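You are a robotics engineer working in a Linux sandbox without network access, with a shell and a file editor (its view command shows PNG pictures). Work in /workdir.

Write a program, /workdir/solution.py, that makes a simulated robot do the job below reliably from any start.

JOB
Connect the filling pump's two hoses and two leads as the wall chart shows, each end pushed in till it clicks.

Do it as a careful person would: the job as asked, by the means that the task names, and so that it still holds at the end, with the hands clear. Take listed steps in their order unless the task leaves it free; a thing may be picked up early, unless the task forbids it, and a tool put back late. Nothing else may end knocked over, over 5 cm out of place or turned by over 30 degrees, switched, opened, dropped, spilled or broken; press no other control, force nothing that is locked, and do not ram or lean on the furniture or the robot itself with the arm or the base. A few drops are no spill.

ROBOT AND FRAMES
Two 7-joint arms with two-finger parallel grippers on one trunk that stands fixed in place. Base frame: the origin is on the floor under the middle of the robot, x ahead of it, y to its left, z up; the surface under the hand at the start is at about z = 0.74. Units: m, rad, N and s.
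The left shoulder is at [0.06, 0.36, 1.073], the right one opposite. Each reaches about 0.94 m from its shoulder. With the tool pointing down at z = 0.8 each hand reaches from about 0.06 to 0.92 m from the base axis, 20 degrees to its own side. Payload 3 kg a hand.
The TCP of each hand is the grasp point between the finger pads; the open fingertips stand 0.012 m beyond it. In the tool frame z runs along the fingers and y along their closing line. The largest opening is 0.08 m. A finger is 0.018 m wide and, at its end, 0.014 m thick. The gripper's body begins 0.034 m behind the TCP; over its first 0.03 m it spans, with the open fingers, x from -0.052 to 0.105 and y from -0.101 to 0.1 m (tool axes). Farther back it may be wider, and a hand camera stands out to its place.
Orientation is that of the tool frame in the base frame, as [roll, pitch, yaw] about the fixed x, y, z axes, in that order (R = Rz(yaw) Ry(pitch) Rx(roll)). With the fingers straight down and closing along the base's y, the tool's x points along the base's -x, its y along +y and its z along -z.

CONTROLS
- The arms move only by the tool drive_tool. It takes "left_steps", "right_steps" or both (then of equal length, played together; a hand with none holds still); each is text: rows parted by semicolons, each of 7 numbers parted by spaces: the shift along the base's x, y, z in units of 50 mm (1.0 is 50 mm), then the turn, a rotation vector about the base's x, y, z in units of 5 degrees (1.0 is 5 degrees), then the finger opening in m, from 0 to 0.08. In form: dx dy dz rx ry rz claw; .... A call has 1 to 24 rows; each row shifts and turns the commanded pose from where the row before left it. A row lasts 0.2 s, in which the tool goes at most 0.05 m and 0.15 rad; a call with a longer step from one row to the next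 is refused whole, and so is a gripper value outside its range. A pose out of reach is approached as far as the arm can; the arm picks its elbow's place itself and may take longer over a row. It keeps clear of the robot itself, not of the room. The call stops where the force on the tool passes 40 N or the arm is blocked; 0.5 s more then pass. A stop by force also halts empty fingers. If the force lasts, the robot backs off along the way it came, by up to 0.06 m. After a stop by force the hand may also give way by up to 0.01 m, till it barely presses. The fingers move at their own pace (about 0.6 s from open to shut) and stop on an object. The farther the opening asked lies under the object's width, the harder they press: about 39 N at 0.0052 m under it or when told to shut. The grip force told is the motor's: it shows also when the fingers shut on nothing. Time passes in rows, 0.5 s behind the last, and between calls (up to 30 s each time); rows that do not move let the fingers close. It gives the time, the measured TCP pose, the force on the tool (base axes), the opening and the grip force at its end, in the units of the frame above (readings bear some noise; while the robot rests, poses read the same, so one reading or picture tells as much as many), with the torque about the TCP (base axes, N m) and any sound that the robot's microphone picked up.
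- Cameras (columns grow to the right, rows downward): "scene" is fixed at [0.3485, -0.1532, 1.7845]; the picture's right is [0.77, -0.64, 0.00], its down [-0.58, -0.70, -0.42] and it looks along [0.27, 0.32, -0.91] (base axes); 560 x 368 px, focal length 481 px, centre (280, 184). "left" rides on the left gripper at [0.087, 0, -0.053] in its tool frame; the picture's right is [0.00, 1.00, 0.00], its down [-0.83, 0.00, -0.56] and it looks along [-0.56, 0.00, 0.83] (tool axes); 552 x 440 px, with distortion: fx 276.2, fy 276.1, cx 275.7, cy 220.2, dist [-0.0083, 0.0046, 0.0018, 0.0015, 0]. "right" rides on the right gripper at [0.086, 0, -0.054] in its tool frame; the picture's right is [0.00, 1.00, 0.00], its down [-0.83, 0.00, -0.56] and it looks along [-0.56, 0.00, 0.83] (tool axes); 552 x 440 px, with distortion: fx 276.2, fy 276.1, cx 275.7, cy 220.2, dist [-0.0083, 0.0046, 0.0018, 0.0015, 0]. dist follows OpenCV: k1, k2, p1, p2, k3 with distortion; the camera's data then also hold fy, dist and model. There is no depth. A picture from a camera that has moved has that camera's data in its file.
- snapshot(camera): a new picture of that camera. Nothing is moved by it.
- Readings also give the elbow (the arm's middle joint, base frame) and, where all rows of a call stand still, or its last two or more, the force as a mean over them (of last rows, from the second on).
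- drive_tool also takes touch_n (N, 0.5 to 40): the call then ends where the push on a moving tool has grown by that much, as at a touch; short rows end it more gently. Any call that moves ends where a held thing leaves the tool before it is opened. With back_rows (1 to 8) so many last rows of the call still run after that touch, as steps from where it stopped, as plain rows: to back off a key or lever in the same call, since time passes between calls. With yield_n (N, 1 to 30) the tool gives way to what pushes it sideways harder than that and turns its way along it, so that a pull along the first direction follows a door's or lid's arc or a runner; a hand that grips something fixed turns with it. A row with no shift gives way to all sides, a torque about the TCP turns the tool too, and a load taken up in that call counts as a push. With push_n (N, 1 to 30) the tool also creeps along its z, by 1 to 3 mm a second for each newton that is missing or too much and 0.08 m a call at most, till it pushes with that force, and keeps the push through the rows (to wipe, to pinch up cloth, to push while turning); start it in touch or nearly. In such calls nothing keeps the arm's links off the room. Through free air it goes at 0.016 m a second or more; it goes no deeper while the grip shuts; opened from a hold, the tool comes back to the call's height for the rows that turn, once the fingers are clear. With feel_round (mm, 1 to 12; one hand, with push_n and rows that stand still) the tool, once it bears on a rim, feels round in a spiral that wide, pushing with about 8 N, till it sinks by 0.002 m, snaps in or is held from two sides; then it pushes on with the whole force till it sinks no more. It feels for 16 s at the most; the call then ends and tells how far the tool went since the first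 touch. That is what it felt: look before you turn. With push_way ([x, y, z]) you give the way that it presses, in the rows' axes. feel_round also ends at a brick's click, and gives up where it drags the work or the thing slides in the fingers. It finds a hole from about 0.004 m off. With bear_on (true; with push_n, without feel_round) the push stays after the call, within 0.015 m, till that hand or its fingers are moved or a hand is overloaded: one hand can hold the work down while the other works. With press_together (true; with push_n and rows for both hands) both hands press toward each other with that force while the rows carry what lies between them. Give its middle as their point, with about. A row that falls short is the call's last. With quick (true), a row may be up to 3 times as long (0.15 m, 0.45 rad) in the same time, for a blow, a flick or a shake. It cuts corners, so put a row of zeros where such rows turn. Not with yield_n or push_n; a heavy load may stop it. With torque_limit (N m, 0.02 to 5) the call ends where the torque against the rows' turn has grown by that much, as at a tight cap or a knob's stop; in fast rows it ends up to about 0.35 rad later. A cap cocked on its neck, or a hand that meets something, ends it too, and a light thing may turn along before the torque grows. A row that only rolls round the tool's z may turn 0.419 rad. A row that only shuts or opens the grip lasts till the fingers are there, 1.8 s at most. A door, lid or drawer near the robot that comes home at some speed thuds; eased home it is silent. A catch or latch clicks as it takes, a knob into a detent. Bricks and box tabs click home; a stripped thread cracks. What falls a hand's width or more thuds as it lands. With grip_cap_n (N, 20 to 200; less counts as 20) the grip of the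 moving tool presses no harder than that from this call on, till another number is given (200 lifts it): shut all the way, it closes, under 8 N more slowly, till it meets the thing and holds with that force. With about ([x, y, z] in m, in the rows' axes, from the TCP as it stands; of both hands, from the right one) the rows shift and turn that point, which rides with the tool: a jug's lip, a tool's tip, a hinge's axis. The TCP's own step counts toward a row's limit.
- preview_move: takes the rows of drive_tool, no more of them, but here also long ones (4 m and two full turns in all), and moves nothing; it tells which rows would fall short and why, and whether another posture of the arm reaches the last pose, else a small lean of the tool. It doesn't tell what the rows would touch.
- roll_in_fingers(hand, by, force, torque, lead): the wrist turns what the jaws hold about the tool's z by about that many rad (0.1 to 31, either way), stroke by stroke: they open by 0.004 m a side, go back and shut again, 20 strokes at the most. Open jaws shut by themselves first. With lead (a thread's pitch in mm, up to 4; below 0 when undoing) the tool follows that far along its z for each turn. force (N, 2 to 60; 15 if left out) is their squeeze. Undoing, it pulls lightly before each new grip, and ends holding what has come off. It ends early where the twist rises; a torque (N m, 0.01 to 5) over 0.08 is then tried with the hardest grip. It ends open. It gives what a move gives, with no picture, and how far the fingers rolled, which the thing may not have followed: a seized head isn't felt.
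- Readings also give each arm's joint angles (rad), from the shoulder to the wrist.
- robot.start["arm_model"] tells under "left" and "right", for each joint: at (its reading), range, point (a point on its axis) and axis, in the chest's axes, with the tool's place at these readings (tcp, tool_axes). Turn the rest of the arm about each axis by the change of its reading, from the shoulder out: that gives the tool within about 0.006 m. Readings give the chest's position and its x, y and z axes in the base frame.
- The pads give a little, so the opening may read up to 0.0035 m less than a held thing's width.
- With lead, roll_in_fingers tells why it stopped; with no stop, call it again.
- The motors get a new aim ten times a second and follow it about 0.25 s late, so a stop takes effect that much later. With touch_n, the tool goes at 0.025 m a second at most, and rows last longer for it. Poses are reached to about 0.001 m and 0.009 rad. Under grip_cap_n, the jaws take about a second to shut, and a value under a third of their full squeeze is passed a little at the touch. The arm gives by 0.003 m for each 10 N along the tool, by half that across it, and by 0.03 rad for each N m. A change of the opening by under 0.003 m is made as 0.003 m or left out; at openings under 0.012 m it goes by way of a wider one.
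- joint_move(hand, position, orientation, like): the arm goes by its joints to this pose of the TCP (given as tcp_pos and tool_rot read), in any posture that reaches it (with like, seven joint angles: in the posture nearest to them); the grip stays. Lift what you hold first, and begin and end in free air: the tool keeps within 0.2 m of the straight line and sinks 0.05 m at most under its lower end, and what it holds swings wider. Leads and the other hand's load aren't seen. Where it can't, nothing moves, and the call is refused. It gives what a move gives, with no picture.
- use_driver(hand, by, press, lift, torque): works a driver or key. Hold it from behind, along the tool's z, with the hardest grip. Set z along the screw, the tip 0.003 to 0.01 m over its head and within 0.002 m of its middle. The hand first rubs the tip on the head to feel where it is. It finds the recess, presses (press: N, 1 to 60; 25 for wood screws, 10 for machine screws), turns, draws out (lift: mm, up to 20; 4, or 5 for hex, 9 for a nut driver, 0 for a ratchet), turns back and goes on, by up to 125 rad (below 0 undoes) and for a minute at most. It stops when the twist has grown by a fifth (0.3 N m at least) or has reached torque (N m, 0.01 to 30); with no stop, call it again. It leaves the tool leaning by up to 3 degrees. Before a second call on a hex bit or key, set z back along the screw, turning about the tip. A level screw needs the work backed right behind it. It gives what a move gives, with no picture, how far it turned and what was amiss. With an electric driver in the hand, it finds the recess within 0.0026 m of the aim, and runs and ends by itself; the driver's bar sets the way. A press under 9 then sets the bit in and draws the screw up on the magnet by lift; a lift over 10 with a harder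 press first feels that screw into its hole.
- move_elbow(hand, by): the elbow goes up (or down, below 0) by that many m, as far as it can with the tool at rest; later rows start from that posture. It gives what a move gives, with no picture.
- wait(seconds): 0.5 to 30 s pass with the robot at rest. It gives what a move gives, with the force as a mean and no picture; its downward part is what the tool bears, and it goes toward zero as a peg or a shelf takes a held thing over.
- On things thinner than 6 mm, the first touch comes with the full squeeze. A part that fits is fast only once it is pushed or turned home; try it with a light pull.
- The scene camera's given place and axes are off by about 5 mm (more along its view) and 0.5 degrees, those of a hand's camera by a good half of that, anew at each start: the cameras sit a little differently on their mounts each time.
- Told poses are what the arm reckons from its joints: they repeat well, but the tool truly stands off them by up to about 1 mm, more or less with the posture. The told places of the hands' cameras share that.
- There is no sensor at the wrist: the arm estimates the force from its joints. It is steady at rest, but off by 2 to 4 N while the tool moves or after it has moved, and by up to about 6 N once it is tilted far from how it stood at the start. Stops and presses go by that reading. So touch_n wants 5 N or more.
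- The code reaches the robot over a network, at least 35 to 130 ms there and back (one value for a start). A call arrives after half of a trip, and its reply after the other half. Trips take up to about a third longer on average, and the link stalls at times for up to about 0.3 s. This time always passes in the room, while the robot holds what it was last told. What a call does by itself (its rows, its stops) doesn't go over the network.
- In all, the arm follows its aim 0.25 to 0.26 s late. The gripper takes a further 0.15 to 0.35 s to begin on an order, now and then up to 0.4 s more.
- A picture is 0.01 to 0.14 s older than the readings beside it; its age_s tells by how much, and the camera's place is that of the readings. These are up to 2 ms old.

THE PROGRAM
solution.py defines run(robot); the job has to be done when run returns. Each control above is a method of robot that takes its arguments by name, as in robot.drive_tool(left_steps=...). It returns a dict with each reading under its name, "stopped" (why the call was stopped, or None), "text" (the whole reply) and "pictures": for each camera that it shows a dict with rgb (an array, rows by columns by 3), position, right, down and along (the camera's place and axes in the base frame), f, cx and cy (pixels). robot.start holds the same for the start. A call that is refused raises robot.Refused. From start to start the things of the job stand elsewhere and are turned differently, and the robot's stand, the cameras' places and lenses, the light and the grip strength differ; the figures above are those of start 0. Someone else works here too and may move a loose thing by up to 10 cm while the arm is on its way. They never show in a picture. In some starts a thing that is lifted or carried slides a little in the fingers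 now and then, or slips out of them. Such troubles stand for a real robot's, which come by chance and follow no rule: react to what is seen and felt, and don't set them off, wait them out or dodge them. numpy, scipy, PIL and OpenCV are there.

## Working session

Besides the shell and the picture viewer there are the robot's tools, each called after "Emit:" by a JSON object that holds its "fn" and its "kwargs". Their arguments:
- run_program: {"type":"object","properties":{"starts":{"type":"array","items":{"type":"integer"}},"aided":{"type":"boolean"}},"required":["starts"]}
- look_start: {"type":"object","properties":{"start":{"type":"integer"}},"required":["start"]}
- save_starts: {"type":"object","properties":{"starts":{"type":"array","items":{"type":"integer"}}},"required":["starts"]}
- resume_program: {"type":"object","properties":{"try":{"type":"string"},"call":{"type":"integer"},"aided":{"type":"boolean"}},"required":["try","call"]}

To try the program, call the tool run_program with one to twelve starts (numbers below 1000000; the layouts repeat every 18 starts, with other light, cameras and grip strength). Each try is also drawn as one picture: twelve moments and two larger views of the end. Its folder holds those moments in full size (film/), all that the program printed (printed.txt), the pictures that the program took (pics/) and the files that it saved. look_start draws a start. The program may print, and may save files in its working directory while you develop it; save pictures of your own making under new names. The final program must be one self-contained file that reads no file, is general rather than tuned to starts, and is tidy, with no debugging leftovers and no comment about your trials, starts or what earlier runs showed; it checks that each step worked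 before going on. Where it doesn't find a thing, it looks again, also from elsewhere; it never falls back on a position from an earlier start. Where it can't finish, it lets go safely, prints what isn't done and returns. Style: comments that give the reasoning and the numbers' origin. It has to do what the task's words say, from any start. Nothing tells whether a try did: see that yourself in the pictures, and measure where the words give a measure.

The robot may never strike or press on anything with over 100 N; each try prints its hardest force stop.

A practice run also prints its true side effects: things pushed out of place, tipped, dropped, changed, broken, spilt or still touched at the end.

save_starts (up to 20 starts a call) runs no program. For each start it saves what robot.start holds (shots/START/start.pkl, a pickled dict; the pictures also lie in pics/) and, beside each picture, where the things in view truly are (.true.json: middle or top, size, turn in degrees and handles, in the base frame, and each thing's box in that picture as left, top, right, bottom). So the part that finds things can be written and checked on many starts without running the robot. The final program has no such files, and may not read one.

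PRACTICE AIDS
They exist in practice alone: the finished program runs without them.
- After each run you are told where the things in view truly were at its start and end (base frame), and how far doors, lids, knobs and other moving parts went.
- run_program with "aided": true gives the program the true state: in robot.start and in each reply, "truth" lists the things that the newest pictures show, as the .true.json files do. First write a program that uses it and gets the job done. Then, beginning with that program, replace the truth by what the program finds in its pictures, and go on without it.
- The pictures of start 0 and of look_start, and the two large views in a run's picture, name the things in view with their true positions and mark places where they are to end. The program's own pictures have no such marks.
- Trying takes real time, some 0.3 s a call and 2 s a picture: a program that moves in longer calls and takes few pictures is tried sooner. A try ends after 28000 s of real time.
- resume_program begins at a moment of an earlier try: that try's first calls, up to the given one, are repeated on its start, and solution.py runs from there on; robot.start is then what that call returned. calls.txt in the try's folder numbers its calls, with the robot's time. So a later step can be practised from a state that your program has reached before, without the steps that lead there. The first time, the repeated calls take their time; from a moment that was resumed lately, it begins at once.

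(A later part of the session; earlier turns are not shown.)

```bash
cd /workdir; sed -n 900,1320p sol.py; cat tail.py
```

```text
                break
        else:
            raise GiveUp("the devices would not line up at the rail")
        self.middle_y = np.mean([device.middle[1] for device in self.devices])
        self.keep_in_line()

    def keep_in_line(self):
        """Push back any device with an open socket that the latest pictures show off the rail."""
        for _ in range(3):
            # Seen from above, a socket's x is good to about 3 mm.
            strays = {socket.device for socket in self.sockets if socket.place[0] < self.face_x - 0.005}
            for device in sorted(strays, key=lambda device: device.middle[0]):
                self.push(device, min(socket.place[0] for socket in device.sockets), self.face_x + 0.012, 14)
            if not strays:
                break
            self.find_sockets()
        for socket in self.sockets:
            socket.place[0] = self.face_x

    def push(self, device, front, limit, force):
        """Push a device back with a fingertip to each side of its middle. Returns (its face's x, whether it stopped)."""
        # They meet the face at the sockets' height, too low to tip the can, or else just over the plugs.
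        lead = 0.0146       # of the fingertips ahead of the TCP
        plugged = any(socket.taken for socket in device.sockets)
        start = np.array([front - lead - 0.022, device.middle[1], SOCKET_Z + (0.042 if plugged else 0.018)])
        end = np.append(limit - lead, start[1:])
        hand = self.hand_for(start[1])
        way = [(place, self.steepest_lean(hand, place)) for place in (start, end)]
        top = self.above(*way[0])
        self.make_way(hand)
        hand.enter([top] + way)
        hand.opening = 0.03
        hand.move(*way[0])
        if not hand.is_at(start):
            hand.move(*top)
            return front, False
        hand.move(*way[1], step=0.003, touch_n=force)
        result = hand.position[0] + lead, hand.stopped
        hand.shift(np.array([-0.03, 0, 0.01]))
        hand.move(*top)
        return result

    def steepest_lean(self, hand, place):
        """From 37 degrees on, the fingertips lead all else on the hand; near its shoulder the wrist can't bend so far."""
        leans = [attitude(0, tilt) for tilt in np.radians([42, 40, 38, 36, 33, 30])]
        return next((lean for lean in leans if hand.arm.posture([(place, lean)])[0] > 0.05), leans[-1])

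    def put_back(self):
        """Draw devices that stood far from the rail forward by their plugs, to about 0.03 from their old place."""
        far = [device for device in self.devices if self.face_x - device.stood_at > 0.041]
        # The palm passes over a low neighbour that already stands forward, but not over a tall one.
        for device in sorted(far, key=lambda device: (device.tall, -device.stood_at)):
            socket = device.sockets[len(device.sockets) // 2]
            if not socket.taken:
                continue
            hand, square = self.hand_for(socket.place[1]), attitude(0, TILT)
            place, pull = socket.place + SEATED, (device.stood_at + 0.03 - self.face_x) * X
            way = [self.above(place, square), (place + [-0.03, 0, 0.06], square), (place, square)]
            self.make_way(hand)
            hand.enter(way + [(place + pull, square)])
            hand.opening = 2 * socket.cord.radius + 0.014
            hand.move(*way[1])
            hand.move(*way[2], step=0.01)
            hand.set_fingers(0)
            if self.holds_plug(hand, socket.cord):
                hand.shift(pull, step=0.003)
                for moved in device.sockets:
                    moved.place = moved.place + pull
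            self.leave_socket(hand, socket)

    # ------------------------------------------------------------ choosing

    def fits(self, grip, sockets=None):
        """Whether the hand can come straight down to the grip without meeting a device or a seated plug."""
        rotation = grip.rotation
        if (grip.place + HAND_CORNERS @ rotation.T)[:, 0].max() > self.face_x - 0.007:
            return False
        sockets = sockets or [socket for socket in self.sockets if socket.taken]
        seated = np.array([socket.place - out * X for socket in sockets for out in (0.01, 0.025, 0.04, 0.055)]).reshape(-1, 3)
        return all(distance_to_hand(seated, grip.place + up * Z, rotation) > 0.014 for up in (0, 0.02, 0.04))

    def is_open_to(self, grip):
        return self.fits(grip) and not any(
            np.linalg.norm(grip.place - old.place) < 0.006 and abs(np.sin(grip.yaw - old.yaw)) < 0.2
            and grip.raised == old.raised for old in self.failed_grips)

    def on_bare_bench(self, cord, grip):
        """The grip, opened so that the fingers land on bare bench with no other cord between them; or None."""
        others = self.bench.others(cord)
        anything = np.maximum(others, self.bench.maps[cord])
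        for opening in grip.opening + np.array([0.006, 0, 0.014, 0.024]):
            if (opening <= 0.07 and self.bench.covered(others, grip.place, grip.yaw, TIPS, (0, opening / 2)) < 0.5
                    and self.bench.covered(anything, grip.place, grip.yaw, TIPS, (opening / 2, opening / 2 + 0.016)) < 0.5):
                return replace(grip, opening=opening) if self.is_open_to(grip) else None
        return None

    def raised(self, cord, grip):
        """The grip with the fingertips just above the cords under them (leads 4 mm, hoses 7 mm); or None."""
        under = [other for other, image in self.bench.maps.items() if other is not cord
                 and self.bench.covered(image, grip.place, grip.yaw, TIPS, (0, grip.opening / 2 + 0.016)) > 0.5]
        grip = replace(grip, raised=0.0075 if any(other.is_hose for other in under) else 0.0045)
        return grip if self.is_open_to(grip) else None

    def true_grips(self, plug):
        """Grips from which the plug can go straight into its socket: it must lie flat on the bench."""
        if self.bench.covered(self.bench.others(plug.cord), plug.centre, plug.yaw, (-0.02, 0.02), (0, 0.004)) > 0.5:
            return
        for skew in np.radians([0, 15, -15]):       # the pads turn the plug square as they shut
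            grip = self.on_bare_bench(plug.cord, true_grip(plug, skew))
            if grip:
                yield grip

    def rough_grips(self, plug):
        """Grips that only serve to move the plug: on its body or on the cord, the nearest first."""
        cord = plug.cord
        holds = [(0.0, plug.centre, plug.yaw)] + self.bench.trace(plug)[1::2]
        choices = [(behind + 0.05 * abs(skew), behind, place, yaw, skew, False) for behind, place, yaw in holds
                   for skew in np.radians([0, 25, -25, 45, -45, 60, -60]) if behind or abs(skew) < 0.8]
        # A body stands higher than any cord, so it can also be caught from just above its neighbours.
        choices += [(0.11 + 0.05 * abs(skew), *holds[0], skew, True) for skew in np.radians([0, 35, -35])]
        for cost, behind, place, yaw, skew, raised in sorted(choices, key=lambda choice: choice[0]):
            opening = (cord.radius if behind else 2 * cord.radius) / np.cos(skew) + 0.022 * abs(np.tan(skew)) + 0.008
            for flip in (0, np.pi):
                grips = [Grip(np.append(place[:2], BENCH_Z + tip_depth(tilt)), wrap(yaw + skew + flip), tilt, opening,
                              behind, yaw, skew, cost=cost) for tilt in np.radians([8, 26])]
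                grips = (self.raised(cord, grip) if raised else self.on_bare_bench(cord, grip) for grip in grips)
                yield from islice(filter(None, grips), 1)

    def way_to_socket(self, grip, socket):
        """Poses from a grip to the socket: up, out to where the palm can swing, across, in."""
        square = attitude(0, TILT)
        place, lane = np.append(grip.place[:2], CARRY), np.array([self.face_x - 0.085, socket.place[1], CARRY])
        poses = [(place, grip.rotation)]
        if place[0] > self.face_x - TURN_ROOM and abs(grip.yaw) > 0.6:
            place = np.append(self.face_x - TURN_ROOM, place[1:])
            poses.append((place, grip.rotation))
        # The turn is ended close to the socket, so that the cord's bow stays well on the bench.
        middle = place + 0.6 * (lane - place)
        middle[0] = min(middle[0], self.face_x - TURN_ROOM)
        return poses + [(middle, attitude(0.4 * grip.yaw, TILT)), (lane, square), (socket.place + SEATED, square)]

    def way_to_lane(self, grip, plug, outer):
        """Poses that lift a loose cord till it hangs free and lay it along the bench, its outer plug at `outer`; or None."""
        cord = plug.cord
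        side = np.copysign(1, np.sin(grip.along))       # it is let down the same way round as it lay
        hanging = cord.length + BODY - grip.behind      # from the hand to the far plug's middle
        low = outer - (grip.behind if side == cord.side else hanging) * cord.side * Y
        end = Grip(np.append(low[:2], grip.place[2]), grip.yaw + wrap(side * np.pi / 2 - grip.along - grip.skew / 2), grip.tilt, grip.opening)
        if not self.fits(end):
            return None
        # Going up it leans toward the bench's middle, so whatever is dragged along stays on the bench.
        top = np.array([self.face_x - 0.19, 0.7 * grip.place[1] + 0.3 * self.middle_y, BENCH_Z + hanging + 0.07])
        # A cord leaves the hand level and is stiff: its far plug hangs a quarter of its length behind.
        # From where that touches, the hand sinks about as fast as it goes on, and the plug tips over.
        touch = end.place - 0.78 * hanging * side * Y + (hanging - 0.02) * Z
        return [(grip.place + 0.05 * Z, grip.rotation), (top, grip.rotation), (np.append(touch[:2], top[2]), end.rotation),
                (touch, end.rotation), (end.place + 0.04 * Z, end.rotation), (end.place, end.rotation)]

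    def way_to_spot(self, grip, plug, spot, yaw):
        """Poses that take a roughly held plug to a spot, or None."""
        turn = wrap(yaw - plug.yaw)
        low = spot + Rotation.from_euler("Z", turn).apply(grip.place - plug.centre)
        low[0] = min(low[0], self.face_x - TURN_ROOM)
        # Shutting on a skew, the pads turn the cord toward their own line.
        end = Grip(low, grip.yaw + wrap(turn - grip.skew / 2), grip.tilt, grip.opening)
        if not self.fits(end):
            return None
        up = (0.045 + min(grip.behind, 0.1) / 2) * Z
        out = np.append(min(grip.place[0], self.face_x - TURN_ROOM), grip.place[1:])
        return [(grip.place + up, grip.rotation), (out + up, grip.rotation), (low + up, end.rotation), (low, end.rotation)]

    def who_can(self, grip, onward):
        """The hand that can make the grip and go on through the poses, with its whole way; or None."""
        poses = [self.above(grip.place, grip.rotation), (grip.place + 0.13 * Z, grip.rotation), (grip.place, grip.rotation)] + onward
        first = self.hand_for((grip.place[1] + onward[-1][0][1]) / 2)
        best = 0.08, None
        for hand in sorted(self.hands, key=lambda hand: hand is not first):
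            best = max(best, (hand.arm.posture(poses)[0], hand), key=lambda choice: choice[0])
            if best[0] > 0.2:
                break
        return best[1] and (best[1], poses)

    def can_go_on(self, plug):
        """Whether a plug that lay so could be taken straight to its socket."""
        grip = true_grip(plug)
        return (self.fits(replace(grip, place=grip.place + 0.01 * X))
                and bool(self.who_can(grip, self.way_to_socket(grip, plug.cord.open_sockets[0]))))

    def good_spots(self, cord, near):
        return (spot for spot in islice(self.bench.free_spots(cord, near), 30) if self.can_go_on(Plug(cord, *spot)))

    def next_step(self):
        """Handle one plug or cord, choosing the step of least cost that the arms can make.

        A cord is only plugged in while nothing lies on it, and is then finished at once; otherwise
        its second end would wind round another cord. Leads go before hoses, whose wide loops would
        cover them, and the front hose goes first, as the other's bow could sweep it off the bench."""
        plugs = {cord: sorted(self.bench.find_plugs(cord), key=lambda plug: -cord.side * plug.centre[1])
                 for cord in self.cords if cord.open_sockets}
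        crossings = self.bench.crossings({cord: [plug.centre for plug in found] for cord, found in plugs.items() if len(found) == 2})
        self.on_crossings(crossings)
        steps = []
        for cord, found in filter(lambda item: item[1], plugs.items()):
            late = 2 * (cord.misses // 3) + cord.is_hose * (0.5 + 0.5 * (np.mean([plug.centre[0] for plug in found]) - self.face_x + 0.3))
            covered = cord not in crossings or any(on_top for _, _, on_top in crossings[cord])
            if cord.anchor or not covered or cord.lifts >= 3:       # by then it only seems covered
                late -= 1 if cord.anchor else 0.1 * bool(cord.lifts)
                steps += [(late, self.try_to_connect, found[0]), (late + 0.02, self.try_to_move, found[0])]
            for plug in found if not cord.anchor else ():
                for grip in islice(self.rough_grips(plug), 12):
                    start = grip.behind if plug is found[0] else cord.length + BODY - grip.behind
                    risk = risk_of_lift(crossings[cord], start) if cord in crossings else 0.3
                    if grip.behind < cord.length / 2:
                        steps.append((late + 0.05 + grip.cost + risk, self.try_to_lift, plug, grip))
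        if not any(step(*things) for _, step, *things in sorted(steps, key=lambda step: step[0])):
            raise GiveUp("no plug can be reached")

    def try_to_connect(self, plug):
        for grip in self.true_grips(plug):
            plan = self.who_can(grip, self.way_to_socket(grip, plug.cord.open_sockets[0]))
            if plan:
                self.connect(*plan, grip, plug)
                return True
        return False

    def try_to_move(self, plug):
        spots = list(islice(self.good_spots(plug.cord, plug.centre), 4))
        for grip in islice(self.rough_grips(plug), 24):
            for spot, yaw in spots:
                way = self.way_to_spot(grip, plug, spot, yaw)
                plan = way and self.who_can(grip, way)
                if plan:
                    print(f"{plug.cord.name}: moving a plug to a free spot")
                    plug.cord.spots.append(spot)
                    self.relocate(*plan, grip, plug)
                    return True
        return False

    def try_to_lift(self, plug, grip):
        for outer in self.bench.free_lanes(plug.cord)[:20:5]:
            way = self.way_to_lane(grip, plug, outer)
            plan = way and self.who_can(grip, way)
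            if plan:
                print(f"{plug.cord.name}: lifting it clear of the others")
                plug.cord.lifts += self.relocate(*plan, grip, plug)
                return True
        return False

    # ------------------------------------------------------------ handling the plugs

    def hover(self, hand, poses, grip):
        """Come down over a grip; returns the pictures taken on the way."""
        self.make_way(hand)
        hand.enter(poses)
        hand.opening = grip.opening
        views = []
        for height in (0.13, 0.08, 0.04):
            hand.move(grip.place + height * Z, grip.rotation)
            views.append(hand.look())
        return views

    def touch_down(self, hand, place, rotation):
        """Lower the fingertips onto the bench. Returns whether they got there."""
        hand.move(place + 0.012 * Z, rotation, step=0.005, touch_n=6)
        for _ in range(2):      # the force reading is rough enough to stop a move in free air
            hand.move(place - 0.005 * Z, rotation, step=0.002, touch_n=5)
            if hand.position[2] < place[2] + 0.002:
                return True
        return False

    def grasp(self, hand, grip):
        """Shut on what is at the grip. Returns how far the TCP is above the bench, or None."""
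        if not self.touch_down(hand, grip.place, grip.rotation):
            return None
        bench = hand.position[2] - tip_depth(grip.tilt)
        hand.shift(0.001 * Z)
        hand.set_fingers(0)
        return hand.position[2] - bench

    def let_go(self, hand, width):
        """Open just enough not to push anything aside; above the cords open wider, so that nothing stays caught."""
        hand.set_fingers(max(hand.gap, width) + 0.010)
        hand.shift(0.009 * Z, step=0.005)
        hand.set_fingers(0.045)
        hand.shift(0.05 * Z, step=0.02)
        self.rise(hand)

    def holds(self, hand):
        return hand.gap > 0.0012

    def holds_plug(self, hand, cord):
        return abs(hand.gap - 2 * cord.radius) < 0.0016

    def carry(self, hand, poses):
        """Take what the hand holds through the poses. Returns whether it got there."""
        for pose in poses:
            hand.move(*pose, step=0.03, smooth=True)
            self.on_way(hand, pose)
            if not (self.holds(hand) and hand.is_at(pose[0], 0.015)):
                return False
        return True

    def relocate(self, hand, poses, grip, plug):
        """Take a cord by a rough grip and lay it down at the last pose. Returns whether it got there."""
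        cord = plug.cord
        view = self.hover(hand, poses, grip)[0]
        spot = np.append(grip.place[:2], BENCH_Z + cord.radius / 2) + lattice(*[np.arange(-0.004, 0.0041, 0.001)] * 2, 0)
        bench = np.median(view.rgb[:280], (0, 1))
        if view.shows(spot).all() and likeness(view.sample(view.rgb, spot) / bench, cord, 1).max() < 0.5:
            self.rise(hand)     # it has been moved: survey again
            return False
        if grip.raised:
            hand.move(grip.place + (grip.raised + 0.001) * Z, grip.rotation, step=0.003, touch_n=6)
            hand.set_fingers(0)
        # Wider than the plug, the fingers have caught a neighbour as well.
        held = self.holds_plug(hand, cord) if grip.raised else self.grasp(hand, grip) and 0.0012 < hand.gap < 2 * cord.radius + 0.002
        arrived = bool(held) and self.carry(hand, poses[3:-1])
        if arrived:
            self.touch_down(hand, *poses[-1])
            hand.shift(0.001 * Z)
        else:
            self.failed_grips.append(grip)
            if held:
                self.lay_down(hand, cord)
        self.let_go(hand, 0.008)
        return arrived

    def connect(self, hand, poses, grip, plug):
        cord, socket = plug.cord, plug.cord.open_sockets[0]
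        print(f"{cord.name}: taking a plug to {socket.name}")
        seen = plug.refined(self.hover(hand, poses, grip), self.cords)
        if seen.fit < 0.5 or np.linalg.norm(seen.centre - plug.centre) > 0.008:
            self.failed_grips.append(grip)
            return self.rise(hand)      # it has been moved: survey again
        grip.place = true_grip(seen).place
        grip.yaw += wrap(seen.yaw - plug.yaw)
        way = self.way_to_socket(grip, socket)
        hand.reaches([(grip.place, grip.rotation)] + way)
        height = self.grasp(hand, grip)
        if height is None or not self.holds_plug(hand, cord):
            self.failed_grips.append(grip)
            return self.let_go(hand, 2 * cord.radius)
        # From the TCP to the middle of the body's front, with the hand turned toward the devices.
        front = np.array([(seen.centre - hand.position) @ heading(seen.yaw) + BODY / 2, 0, cord.radius - height])
        self.on_grasp(hand, seen, front)
        if self.carry(hand, way[:-1]) and self.holds_plug(hand, cord) and self.plug_in(hand, socket, front):
            socket.taken = True
            cord.spots.clear()
            print(f"{cord.name}: clicked into {socket.name}")
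            return self.leave_socket(hand, socket)
        cord.misses += 1
        self.lay_down(hand, cord)
        self.let_go(hand, 2 * cord.radius)
        self.find_sockets()
        self.keep_in_line()

    def leave_socket(self, hand, socket):
        hand.set_fingers(2 * socket.cord.radius + 0.010)
        hand.shift(np.array([-0.015, 0, 0.04]))
        self.rise(hand)

    def on_grasp(self, *a): pass
    def on_aim(self, *a): pass
    def on_way(self, *a): pass
    def on_crossings(self, *a): pass

    def plug_in(self, hand, socket, front):
        """Find the hole with the pin and push the plug home. Returns whether it clicked."""
        cord, square = socket.cord, attitude(0, TILT)
        # With the hand 22 mm low, the camera sees the socket over the plug, between the fingers.
        hand.move(socket.place - front - (cord.pin + 0.02) * X - 0.022 * Z, square, step=0.02)
        hole = sight_hole(hand.look(), socket.place - 0.001 * X)
        if hole is None:
            return False
        home = np.array([self.face_x, hole[1] + 0.0004, hole[2]]) - front
        start = home - (cord.pin + 0.005) * X
        # A hole takes a pin from about 2 mm off, and under a push too light to twist the plug in the
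        # fingers the pin goes at least 3 mm in. As its place in the fingers is only known to 3 mm,
        # a doubtful depth is compared with that of a touch well beside the hole.
        face = np.inf
        for offset in 0.001 * np.array([0 * Y, 6 * Y, 0 * Y, 2.5 * Z, -2.5 * Z, 2 * Y, -2 * Y]):
            hand.settle(start + offset, square)
            self.on_aim(hand, socket, hole, front)
            hand.shift(0.012 * X, step=0.002, touch_n=9)
            depth = hand.position[0] - home[0] + cord.pin
            if depth > min(0.0045, face + 0.002):
                # Going back to the hole's own line on the way in turns a slanting plug straight.
                if hand.move(home + 0.007 * X + offset * Y, step=0.002, touch_n=24) or hand.rock(24) or hand.rock(30):
                    return True
                break
            face = min(face, depth)
            hand.shift((start[0] - hand.position[0]) * X, step=0.01)
            if not self.holds_plug(hand, cord):
                break
        hand.shift((start[0] - 0.005 - hand.position[0]) * X, step=0.003)
        return False

    def lay_down(self, hand, cord):
        """Put what the hand still holds on a free spot, where it will lie flat for a new grip."""
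        if self.holds(hand):
            lane = np.array([min(hand.position[0], self.face_x - TURN_ROOM), hand.position[1], CARRY])
            hand.move(lane, step=0.02)
            below = Grip(np.append(lane[:2], BENCH_Z + tip_depth(TILT)), 0.0, TILT, 0.0)
            ends = (true_grip(Plug(cord, *spot)) for spot in self.good_spots(cord, below.place))
            end = next((end for end in ends if hand.arm.follow(hand.joints, [(end.place + 0.05 * Z, end.rotation),
                                                                             (end.place, end.rotation)])[0] > 0.05), below)
            hand.move(end.place + 0.05 * Z, end.rotation, step=0.02)
            self.touch_down(hand, end.place, end.rotation)
            hand.shift(0.001 * Z)


def run(robot):
    job = Job(robot)
    try:
        job.work()
    except GiveUp as reason:
        print("Stopped:", reason)
    job.make_way(None)
    for socket in job.sockets:
        if not socket.taken:
            print(f"Not done: the {socket.cord.name} is not in {socket.name}.")


# ======== development hooks ========
import sys as _sys, time as _time, traceback as _tb
_sys.path.insert(0,'/workdir')
import rec as _rec
np.set_printoptions(precision=1,suppress=True,linewidth=200)
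_run=run; _LOG=[]; _R=[None]
def _log(*a): _LOG.append('%4d '%len(getattr(_R[0],'log',[]) if not isinstance(_R[0],_rec.Replay) else range(_R[0].i+1))+' '.join(str(x) for x in a))
print_=print
def print(*a): _log(*a)
def _tp(cord,near):
    T=getattr(_R[0],'truth',None) if not isinstance(_R[0],_rec.Replay) else None
    n=cord.colour+(' coupling' if 'hose' in cord.name else ' plug')
    if not T or n not in T: return None
    return min(T[n],key=lambda t:np.linalg.norm(np.array(t['centre'])-near))
def _og(s,hand,seen,front):
    t=_tp(seen.cord,seen.centre); hand.look(); t2=_tp(seen.cord,seen.centre)
    m='   grasp %s yaw %.0f fit %.2f front %s gap %.1f'%(hand.name[0],np.degrees(wrap(seen.yaw)),seen.fit,front*1e3,hand.gap*1e3)
    if t:
        e=seen.centre+heading(seen.yaw)*seen.cord.pin/2-t['centre']; m+=' err along/side/z %s tilt %s z %.0f -> %s z %.0f'%(np.array([e@heading(seen.yaw),e@heading(seen.yaw+np.pi/2),e[2]])*1e3,t['tilt'],(t['centre'][2]-.74)*1e3,t2['tilt'],(t2['centre'][2]-.74)*1e3)
    _log(m)
def _oa(s,hand,socket,hole,front):
    hand.look(); t=_tp(socket.cord,hand.position)
    m='   aim hole-survey %s'%((hole-socket.place)*1e3)
    if t: m+=' true-believed %s true z-790 %.0f tilt %s'%((t['centre']-(hand.position+front+(socket.cord.pin/2-.015)*X))*1e3,t['centre'][2]*1e3-790,t['tilt'])
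    _log(m)
_C=[None]
def _ow(s,hand,pose):
    if not _WAY or hand.position[2]<1.0 or hand.position[2]<pose[0][2]-.02: return
    cord=_C[0]; r=s.robot.snapshot(camera='scene'); n=cord.colour+(' coupling' if cord.is_hose else ' plug')
    ts=[t for t in r.get('truth',[]) if t['name']==n and np.linalg.norm(np.array(t['centre'])-hand.position)>.04]
    hi=[(t['name'],round(t['centre'][2]-.74,3)) for t in r.get('truth',[]) if ('plug' in t['name'] or 'coupling' in t['name']) and t['name']!=n and .76<t['centre'][2] and abs(t['centre'][2]-.79)>.002]
    _log('   way hand',(hand.position-[0,0,.74])*1e3,'far',[((np.array(t['centre'])-[0,0,.74])*1e3).round().tolist()+[t['tilt']] for t in ts])
    if hi: _log('HOOK',hi)
Job.on_crossings=lambda s,cr:_log('X',' | '.join(c.colour[:3]+':'+' '.join('%s%s'%('u' if u else 'O',o.colour[:3]) for d,o,u in v) for c,v in cr.items() if v))
_WAY=True
Job.on_way=_ow; Job.on_grasp=_og; Job.on_aim=_oa
def _wrapm(name,f):
    old=getattr(Job,name)
    def g(s,*a,**k):
        r=old(s,*a,**k); f(s,r,*a,**k); return r
    setattr(Job,name,g)
_wrapm('push',lambda s,r,d,f,l,F:_log('push',d.name,'%.4f -> %.4f'%(f,r[0]),r[1]))
_wrapm('grasp',lambda s,r,h,g:_log('   grip',h.name[0],g.place*1e3,'yaw %.0f tilt %.0f open %.0f behind %s'%(np.degrees(g.yaw),np.degrees(g.tilt),g.opening*1e3,g.behind and round(g.behind,3)),'height',r and round(r*1e3,1),'z %.1f gap %.1f'%(h.position[2]*1e3,h.gap*1e3)))
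_rl=Job.relocate
def _rl2(s,hand,poses,grip,plug):
    _log('   plan plug',plug.centre[:2]*1e3,'yaw %.0f fit %.2f raised %.1f'%(np.degrees(wrap(plug.yaw)),plug.fit,grip.raised*1e3),'to',poses[-1][0][:2]*1e3); _C[0]=plug.cord; return _rl(s,hand,poses,grip,plug)
_rk=Hand.rock
def _rk2(s,f):
    c=_rk(s,f); _log('      rock',f,'to face %.1f'%((s.position[0]-_J[0].face_x)*1e3),'click',c,'gap %.1f'%(s.gap*1e3),s.stopped); return c
Hand.rock=_rk2
Job.relocate=_rl2
def _pv(s,r):
    if 'every row is in reach' not in r['text']: _log('PREVIEW',r['text'][:400])
_PV=[]; Hand.on_preview=_pv
_N=[0]
def _sv(s,r):
    _N[0]+=1
    if not isinstance(_R[0],_rec.Replay): cv2.imwrite('bench%02d.jpg'%_N[0],(np.clip(s.bench.rgb[...,::-1]*.8,0,1)*255).astype(np.uint8))
    _log('survey',_N[0])
_wrapm('survey',_sv)
_drive=drive
def drive(ways,*a,**k):
    p0={h:h.position.copy() for h in ways}
    c=_drive(ways,*a,**k)
    for h,(d,w) in ways.items():
        e=h.position-p0[h]-d
        if k.get('touch_n',0) in(9,24) : _log('      push',k['touch_n'],'to face %.1f'%((h.position[0]-_J[0].face_x)*1e3),'stopped',h.stopped,'click',c,'gap %.1f'%(h.gap*1e3))
        elif 'touch_n' not in k and (h.stopped or np.linalg.norm(e)>.011 and np.linalg.norm(d)>0): _log('      !! move',h.name,'short',e*1e3,'at',h.position*1e3,'stopped',h.stopped)
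    return c
_J=[None]; _init=Job.__init__
def _ji(s,r): _J[0]=s; _init(s,r)
Job.__init__=_ji
def run(robot):
    r=robot if hasattr(type(robot),'_out') else _rec.Rec(robot); _R[0]=r; t0=_time.process_time()
    if r is not robot: r.__dict__['i_']=0
    try: _run(r)
    except Exception: _log(_tb.format_exc()); print_(_tb.format_exc()[-700:])
    finally:
        if r is not robot: r.save(); open('dev.txt','w').write('\n'.join(_LOG)+'\n')
    print_('clicks',sum('clicked into' in l for l in _LOG),'takes',sum('taking' in l for l in _LOG),'lifts',sum('lifting' in l for l in _LOG),'hooks',sum('HOOK' in l for l in _LOG),'moves',sum('moving a plug' in l for l in _LOG),'rocks',sum(' rock ' in l for l in _LOG),'aims',sum(' aim ' in l for l in _LOG),'odd',sum('!!' in l for l in _LOG),'cpu %.0f'%(_time.process_time()-t0),[l for l in _LOG if 'Stopped' in l or 'Not done' in l][:2])
```

Emit:
{"fn": "run_program", "kwargs": {"starts": [54,55,56,58,60,61], "aided": true}}

```text
start 54: the program ran to its end; ended at 1001 s after 658 calls; force stops 0; side effects: none; picture: runs/015_start54/film.png
truly, at the start (base frame, m): blue hose middle [0.507, 0.19, 0.745]; blue coupling middle [0.44, 0.464, 0.748], turned -135.0 degrees; blue coupling middle [0.598, -0.078, 0.749], turned 113.0 degrees; red hose middle [0.561, 0.064, 0.744]; red coupling middle [0.589, 0.346, 0.748], turned -135.0 degrees; red coupling middle [0.534, -0.218, 0.748], turned -66.0 degrees; black lead middle [0.619, 0.238, 0.743]; black plug middle [0.662, 0.422, 0.746], turned 165.0 degrees; black plug middle [0.619, 0.051, 0.747], turned 110.0 degrees; yellow lead middle [0.614, 0.009, 0.743]; yellow plug middle [0.593, 0.2, 0.746], turned 57.0 degrees; yellow plug middle [0.631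, -0.183, 0.746], turned 24.0 degrees; white supply can middle [0.753, 0.441, 0.838], turned -96.0 degrees; power unit middle [0.745, 0.305, 0.785], turned -97.0 degrees; yellow switch box middle [0.742, -0.091, 0.787], turned -90.0 degrees
truly, at the end (base frame, m): blue hose middle [0.587, 0.293, 0.764]; blue coupling middle [0.715, 0.443, 0.79], turned 171.0 degrees; blue coupling middle [0.715, 0.134, 0.79], turned 88.0 degrees; red hose middle [0.578, -0.069, 0.764]; red coupling middle [0.715, 0.076, 0.79], turned -98.0 degrees; red coupling middle [0.7, -0.223, 0.79], turned 63.0 degrees; black lead middle [0.621, 0.239, 0.767]; black plug middle [0.712, 0.308, 0.79], turned -91.0 degrees; black plug middle [0.712, 0.192, 0.79], turned -89.0 degrees; yellow lead middle [0.62, -0.013, 0.771]; yellow plug middle [0.714, 0.018, 0.79], turned 90.0 degrees; yellow plug middle [0.714, -0.091, 0.79], turned 90.0 degrees; tester spray middle [0.376, -0.702, 0.779], turned -90.0 degrees; yellow cloth middle [0.529, -0.498, 0.758], its own corners [[0.487, -0.56, 0.743], [0.463, -0.434, 0.764], [0.56, -0.522, 0.782], [0.589, -0.623, 0.742]], 27% lying open; white tester jar middle [0.496, -0.732, 0.766], turned -90.0 degrees; teal balm jar middle [0.531, 0.756, 0.757], turned 170.0 degrees
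truly, parts that move: light switch rocker turns from -7 (shut) to 7 (open) degrees: 7 at the start, 7 to 7 on the way, 7 at the end
clicks 8 takes 8 lifts 4 hooks 3 moves 4 rocks 2 aims 16 odd 0 cpu 46 []

start 55: the program ran to its end; ended at 1533 s after 1067 calls; force stops 32, the hardest at 84 N; side effects: pump switch tipped; picture: runs/015_start55/film.png
truly, at the start (base frame, m): blue hose middle [0.457, 0.138, 0.744]; blue coupling middle [0.448, 0.421, 0.748], turned -161.0 degrees; blue coupling middle [0.468, -0.145, 0.748], turned -119.0 degrees; red hose middle [0.576, 0.187, 0.744]; red coupling middle [0.631, 0.465, 0.748], turned -150.0 degrees; red coupling middle [0.521, -0.091, 0.748], turned -36.0 degrees; black lead middle [0.61, 0.149, 0.744]; black plug middle [0.631, 0.336, 0.746], turned 67.0 degrees; black plug middle [0.594, -0.04, 0.746], turned 170.0 degrees; yellow lead middle [0.617, 0.056, 0.744]; yellow plug middle [0.62, 0.247, 0.746], turned -15.0 degrees; yellow plug middle [0.605, -0.134, 0.746], turned 166.0 degrees; yellow switch box middle [0.745, -0.097, 0.787], turned -105.0 degrees; nozzle stand middle [0.731, -0.23, 0.853], turned -90.0 degrees
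truly, at the end (base frame, m): blue hose middle [0.454, 0.138, 0.744]; blue coupling middle [0.448, 0.421, 0.748], turned -145.0 degrees; blue coupling middle [0.467, -0.145, 0.748], turned -16.0 degrees; red hose middle [0.557, 0.192, 0.744]; red coupling middle [0.631, 0.465, 0.748], turned -76.0 degrees; red coupling middle [0.472, -0.078, 0.748], turned -161.0 degrees; black lead middle [0.616, 0.257, 0.767]; black plug middle [0.712, 0.31, 0.79], turned 117.0 degrees; black plug middle [0.712, 0.192, 0.79], turned 90.0 degrees; yellow lead middle [0.567, -0.029, 0.822]; yellow plug middle [0.546, 0.113, 0.747], turned -23.0 degrees; tester spray middle [0.376, -0.702, 0.779], turned -90.0 degrees; yellow cloth middle [0.529, -0.498, 0.758], its own corners [[0.487, -0.56, 0.743], [0.463, -0.434, 0.764], [0.56, -0.522, 0.782], [0.589, -0.623, 0.742]], 27% lying open; white tester jar middle [0.496, -0.732, 0.766], turned -90.0 degrees; teal balm jar middle [0.531, 0.756, 0.757], turned 170.0 degrees
truly, parts that move: light switch rocker turns from -7 (shut) to 7 (open) degrees: 7 at the start, 7 to 7 on the way, 7 at the end
clicks 2 takes 5 lifts 3 hooks 0 moves 37 rocks 2 aims 8 odd 56 cpu 143 ['1068 Not done: the blue hose is not in can OUTLET.', '1068 Not done: the blue hose is not in pump IN.']

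start 56: the program ran to its end; ended at 2066 s after 1378 calls; force stops 0; side effects: none; picture: runs/015_start56/film.png
truly, at the start (base frame, m): blue hose middle [0.553, 0.194, 0.744]; blue coupling middle [0.508, 0.472, 0.748], turned -147.0 degrees; blue coupling middle [0.593, -0.086, 0.748], turned 96.0 degrees; red hose middle [0.56, 0.04, 0.745]; red coupling middle [0.63, 0.314, 0.748], turned 85.0 degrees; red coupling middle [0.505, -0.238, 0.748], turned -19.0 degrees; black lead middle [0.589, 0.215, 0.745]; black plug middle [0.614, 0.403, 0.746], turned -13.0 degrees; black plug middle [0.538, 0.035, 0.748], turned 68.0 degrees; yellow lead middle [0.583, -0.017, 0.745]; yellow plug middle [0.517, 0.162, 0.747], turned 118.0 degrees; yellow plug middle [0.631, -0.203, 0.746], turned 20.0 degrees; light switch rocker middle [0.833, 0.2, 1.243], turned to 7.0 degrees (shut -7.0, open 7.0); yellow switch box middle [0.721, -0.09, 0.787], turned -103.0 degrees; nozzle stand middle [0.756, -0.217, 0.853], turned -91.0 degrees; white supply can middle [0.751, 0.434, 0.838], turned -86.0 degrees
truly, at the end (base frame, m): blue hose middle [0.585, 0.289, 0.764]; blue coupling middle [0.715, 0.433, 0.79], turned 115.0 degrees; blue coupling middle [0.715, 0.134, 0.79], turned 93.0 degrees; red hose middle [0.461, -0.205, 0.72]; red coupling middle [0.319, -0.192, 0.518], turned 150.0 degrees; red coupling middle [0.715, -0.217, 0.79], turned -34.0 degrees; black lead middle [0.617, 0.261, 0.766]; black plug middle [0.712, 0.306, 0.79], turned 166.0 degrees; black plug middle [0.712, 0.192, 0.79], turned 90.0 degrees; yellow lead middle [0.616, -0.038, 0.768]; yellow plug middle [0.714, 0.018, 0.79], turned 90.0 degrees; yellow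 plug middle [0.714, -0.086, 0.79], turned -58.0 degrees; tester spray middle [0.376, -0.702, 0.779], turned -90.0 degrees; yellow cloth middle [0.529, -0.498, 0.758], its own corners [[0.488, -0.56, 0.743], [0.463, -0.434, 0.764], [0.56, -0.522, 0.782], [0.589, -0.623, 0.742]], 27% lying open; white tester jar middle [0.496, -0.732, 0.766], turned -90.0 degrees; teal balm jar middle [0.531, 0.756, 0.757], turned 170.0 degrees
truly, parts that move: light switch rocker turns from -7 (shut) to 7 (open) degrees: 7 at the start, 7 to 7 on the way, 7 at the end
clicks 7 takes 7 lifts 4 hooks 0 moves 31 rocks 0 aims 11 odd 0 cpu 129 ['1377 Stopped: no plug can be reached', '1379 Not done: the red hose is not in pump OUT.']

start 58: the program ran to its end; ended at 2189 s after 1494 calls; force stops 3, the hardest at 40 N; side effects: none; picture: runs/015_start58/film.png
truly, at the start (base frame, m): blue hose middle [0.51, 0.172, 0.745]; blue coupling middle [0.538, 0.454, 0.748], turned 90.0 degrees; blue coupling middle [0.486, -0.109, 0.748], turned -35.0 degrees; red hose middle [0.607, 0.012, 0.744]; red coupling middle [0.654, 0.291, 0.748], turned -150.0 degrees; red coupling middle [0.561, -0.267, 0.748], turned -53.0 degrees; black lead middle [0.536, 0.266, 0.743]; black plug middle [0.495, 0.451, 0.746], turned 35.0 degrees; black plug middle [0.592, 0.084, 0.746], turned 49.0 degrees; yellow lead middle [0.568, 0.067, 0.744]; yellow plug middle [0.517, 0.252, 0.746], turned 16.0 degrees; yellow plug middle [0.61, -0.12, 0.747], turned 100.0 degrees; light switch rocker middle [0.834, 0.2, 1.243], turned to 7.0 degrees (shut -7.0, open 7.0); nozzle stand middle [0.762, -0.231, 0.853], turned -85.0 degrees; yellow switch box middle [0.776, -0.1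, 0.787], turned -90.0 degrees; white supply can middle [0.739, 0.438, 0.838], turned -94.0 degrees
truly, at the end (base frame, m): blue hose middle [0.469, -0.095, 0.744]; blue coupling middle [0.535, 0.175, 0.748], turned 173.0 degrees; blue coupling middle [0.467, -0.376, 0.748], turned -34.0 degrees; red hose middle [0.568, 0.156, 0.746]; red coupling middle [0.546, 0.439, 0.748], turned -174.0 degrees; red coupling middle [0.583, -0.127, 0.749], turned 5.0 degrees; black lead middle [0.617, 0.246, 0.765]; black plug middle [0.711, 0.299, 0.79], turned -47.0 degrees; black plug middle [0.712, 0.183, 0.79], turned 60.0 degrees; yellow lead middle [0.62, -0.038, 0.772]; yellow plug middle [0.714, 0.009, 0.79], turned 90.0 degrees; yellow plug middle [0.714, -0.1, 0.79], turned 24.0 degrees; tester spray middle [0.376, -0.702, 0.779], turned -90.0 degrees; yellow cloth middle [0.529, -0.498, 0.758], its own corners [[0.487, -0.56, 0.743], [0.463, -0.434, 0.764], [0.56, -0.522, 0.782], [0.589, -0.623, 0.742]], 27% lying open; white tester jar middle [0.496, -0.732, 0.766], turned -90.0 degrees; teal balm jar middle [0.531, 0.756, 0.757], turned 170.0 degrees
truly, parts that move: light switch rocker turns from -7 (shut) to 7 (open) degrees: 7 at the start, 7 to 7 on the way, 7 at the end
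clicks 4 takes 4 lifts 3 hooks 0 moves 38 rocks 1 aims 11 odd 0 cpu 158 ['1495 Not done: the blue hose is not in can OUTLET.', '1495 Not done: the blue hose is not in pump IN.']

start 60: the program ran to its end; ended at 1122 s after 721 calls; force stops 0; side effects: none; picture: runs/015_start60/film.png
truly, at the start (base frame, m): blue hose middle [0.569, 0.209, 0.745]; blue coupling middle [0.507, 0.485, 0.748], turned -150.0 degrees; blue coupling middle [0.634, -0.067, 0.748], turned -121.0 degrees; red hose middle [0.598, 0.263, 0.747]; red coupling middle [0.552, 0.541, 0.748], turned 7.0 degrees; red coupling middle [0.695, 0.0, 0.752], turned -153.0 degrees; black lead middle [0.586, 0.271, 0.743]; black plug middle [0.637, 0.454, 0.746], turned -138.0 degrees; black plug middle [0.534, 0.089, 0.746], turned -66.0 degrees; yellow lead middle [0.681, 0.087, 0.743]; yellow plug middle [0.687, 0.279, 0.746], turned 33.0 degrees; yellow plug middle [0.676, -0.105, 0.746], turned 29.0 degrees
truly, at the end (base frame, m): blue hose middle [0.608, 0.383, 0.755]; blue coupling middle [0.687, 0.598, 0.748], turned 133.0 degrees; blue coupling middle [0.765, 0.237, 0.79], turned 88.0 degrees; red hose middle [0.635, 0.024, 0.768]; red coupling middle [0.765, 0.179, 0.79], turned 90.0 degrees; red coupling middle [0.765, -0.127, 0.79], turned 90.0 degrees; black lead middle [0.657, 0.349, 0.766]; black plug middle [0.744, 0.395, 0.79], turned -11.0 degrees; black plug middle [0.762, 0.295, 0.79], turned 89.0 degrees; yellow lead middle [0.665, 0.07, 0.77]; yellow plug middle [0.764, 0.121, 0.79], turned 89.0 degrees; yellow plug middle [0.764, 0.003, 0.79], turned 90.0 degrees; tester spray middle [0.426, -0.602, 0.779], turned -90.0 degrees; white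 tester jar middle [0.546, -0.632, 0.766], turned -90.0 degrees; yellow cloth middle [0.579, -0.398, 0.758], its own corners [[0.537, -0.46, 0.743], [0.513, -0.334, 0.764], [0.61, -0.422, 0.782], [0.639, -0.523, 0.742]], 27% lying open
clicks 8 takes 9 lifts 4 hooks 0 moves 4 rocks 2 aims 13 odd 0 cpu 44 []

start 61: the program ran to its end; ended at 963 s after 638 calls; force stops 1, the hardest at 44 N; side effects: none; picture: runs/015_start61/film.png
truly, at the start (base frame, m): blue hose middle [0.623, 0.177, 0.745]; blue coupling middle [0.589, 0.456, 0.748], turned -166.0 degrees; blue coupling middle [0.691, -0.098, 0.748], turned -41.0 degrees; red hose middle [0.598, 0.032, 0.744]; red coupling middle [0.566, 0.313, 0.748], turned -86.0 degrees; red coupling middle [0.638, -0.249, 0.748], turned -10.0 degrees; black lead middle [0.631, 0.237, 0.744]; black plug middle [0.659, 0.424, 0.746], turned -1.0 degrees; black plug middle [0.581, 0.056, 0.753], turned -156.0 degrees; yellow lead middle [0.659, 0.037, 0.745]; yellow plug middle [0.711, 0.22, 0.746], turned -11.0 degrees; yellow plug middle [0.647, -0.153, 0.746], turned -174.0 degrees; white supply can middle [0.776, 0.438, 0.838], turned -88.0 degrees; light switch rocker middle [0.883, 0.2, 1.243], turned to 7.0 degrees (shut -7.0, open 7.0); power unit middle [0.826, 0.31, 0.785], turned -90.0 degrees; filling pump middle [0.785, 0.101, 0.817], turned -92.0 degrees
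truly, at the end (base frame, m): blue hose middle [0.626, 0.289, 0.764]; blue coupling middle [0.746, 0.439, 0.79], turned 145.0 degrees; blue coupling middle [0.761, 0.131, 0.79], turned -77.0 degrees; red hose middle [0.621, -0.071, 0.764]; red coupling middle [0.757, 0.072, 0.79], turned 161.0 degrees; red coupling middle [0.743, -0.228, 0.79], turned -79.0 degrees; black lead middle [0.666, 0.256, 0.766]; black plug middle [0.761, 0.31, 0.791], turned -9.0 degrees; black plug middle [0.759, 0.189, 0.79], turned 89.0 degrees; yellow lead middle [0.651, -0.027, 0.766]; yellow plug middle [0.757, 0.015, 0.79], turned -92.0 degrees; yellow plug middle [0.74, -0.09, 0.79], turned -90.0 degrees; tester spray middle [0.426, -0.702, 0.779], turned -90.0 degrees; yellow cloth middle [0.579, -0.498, 0.758], its own corners [[0.538, -0.56, 0.743], [0.513, -0.434, 0.764], [0.61, -0.522, 0.782], [0.639, -0.623, 0.742]], 27% lying open; white tester jar middle [0.546, -0.732, 0.766], turned -90.0 degrees; teal balm jar middle [0.581, 0.756, 0.757], turned 170.0 degrees
truly, parts that move: light switch rocker turns from -7 (shut) to 7 (open) degrees: 7 at the start, 7 to 7 on the way, 7 at the end
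clicks 8 takes 8 lifts 3 hooks 0 moves 3 rocks 0 aims 14 odd 0 cpu 66 []
```

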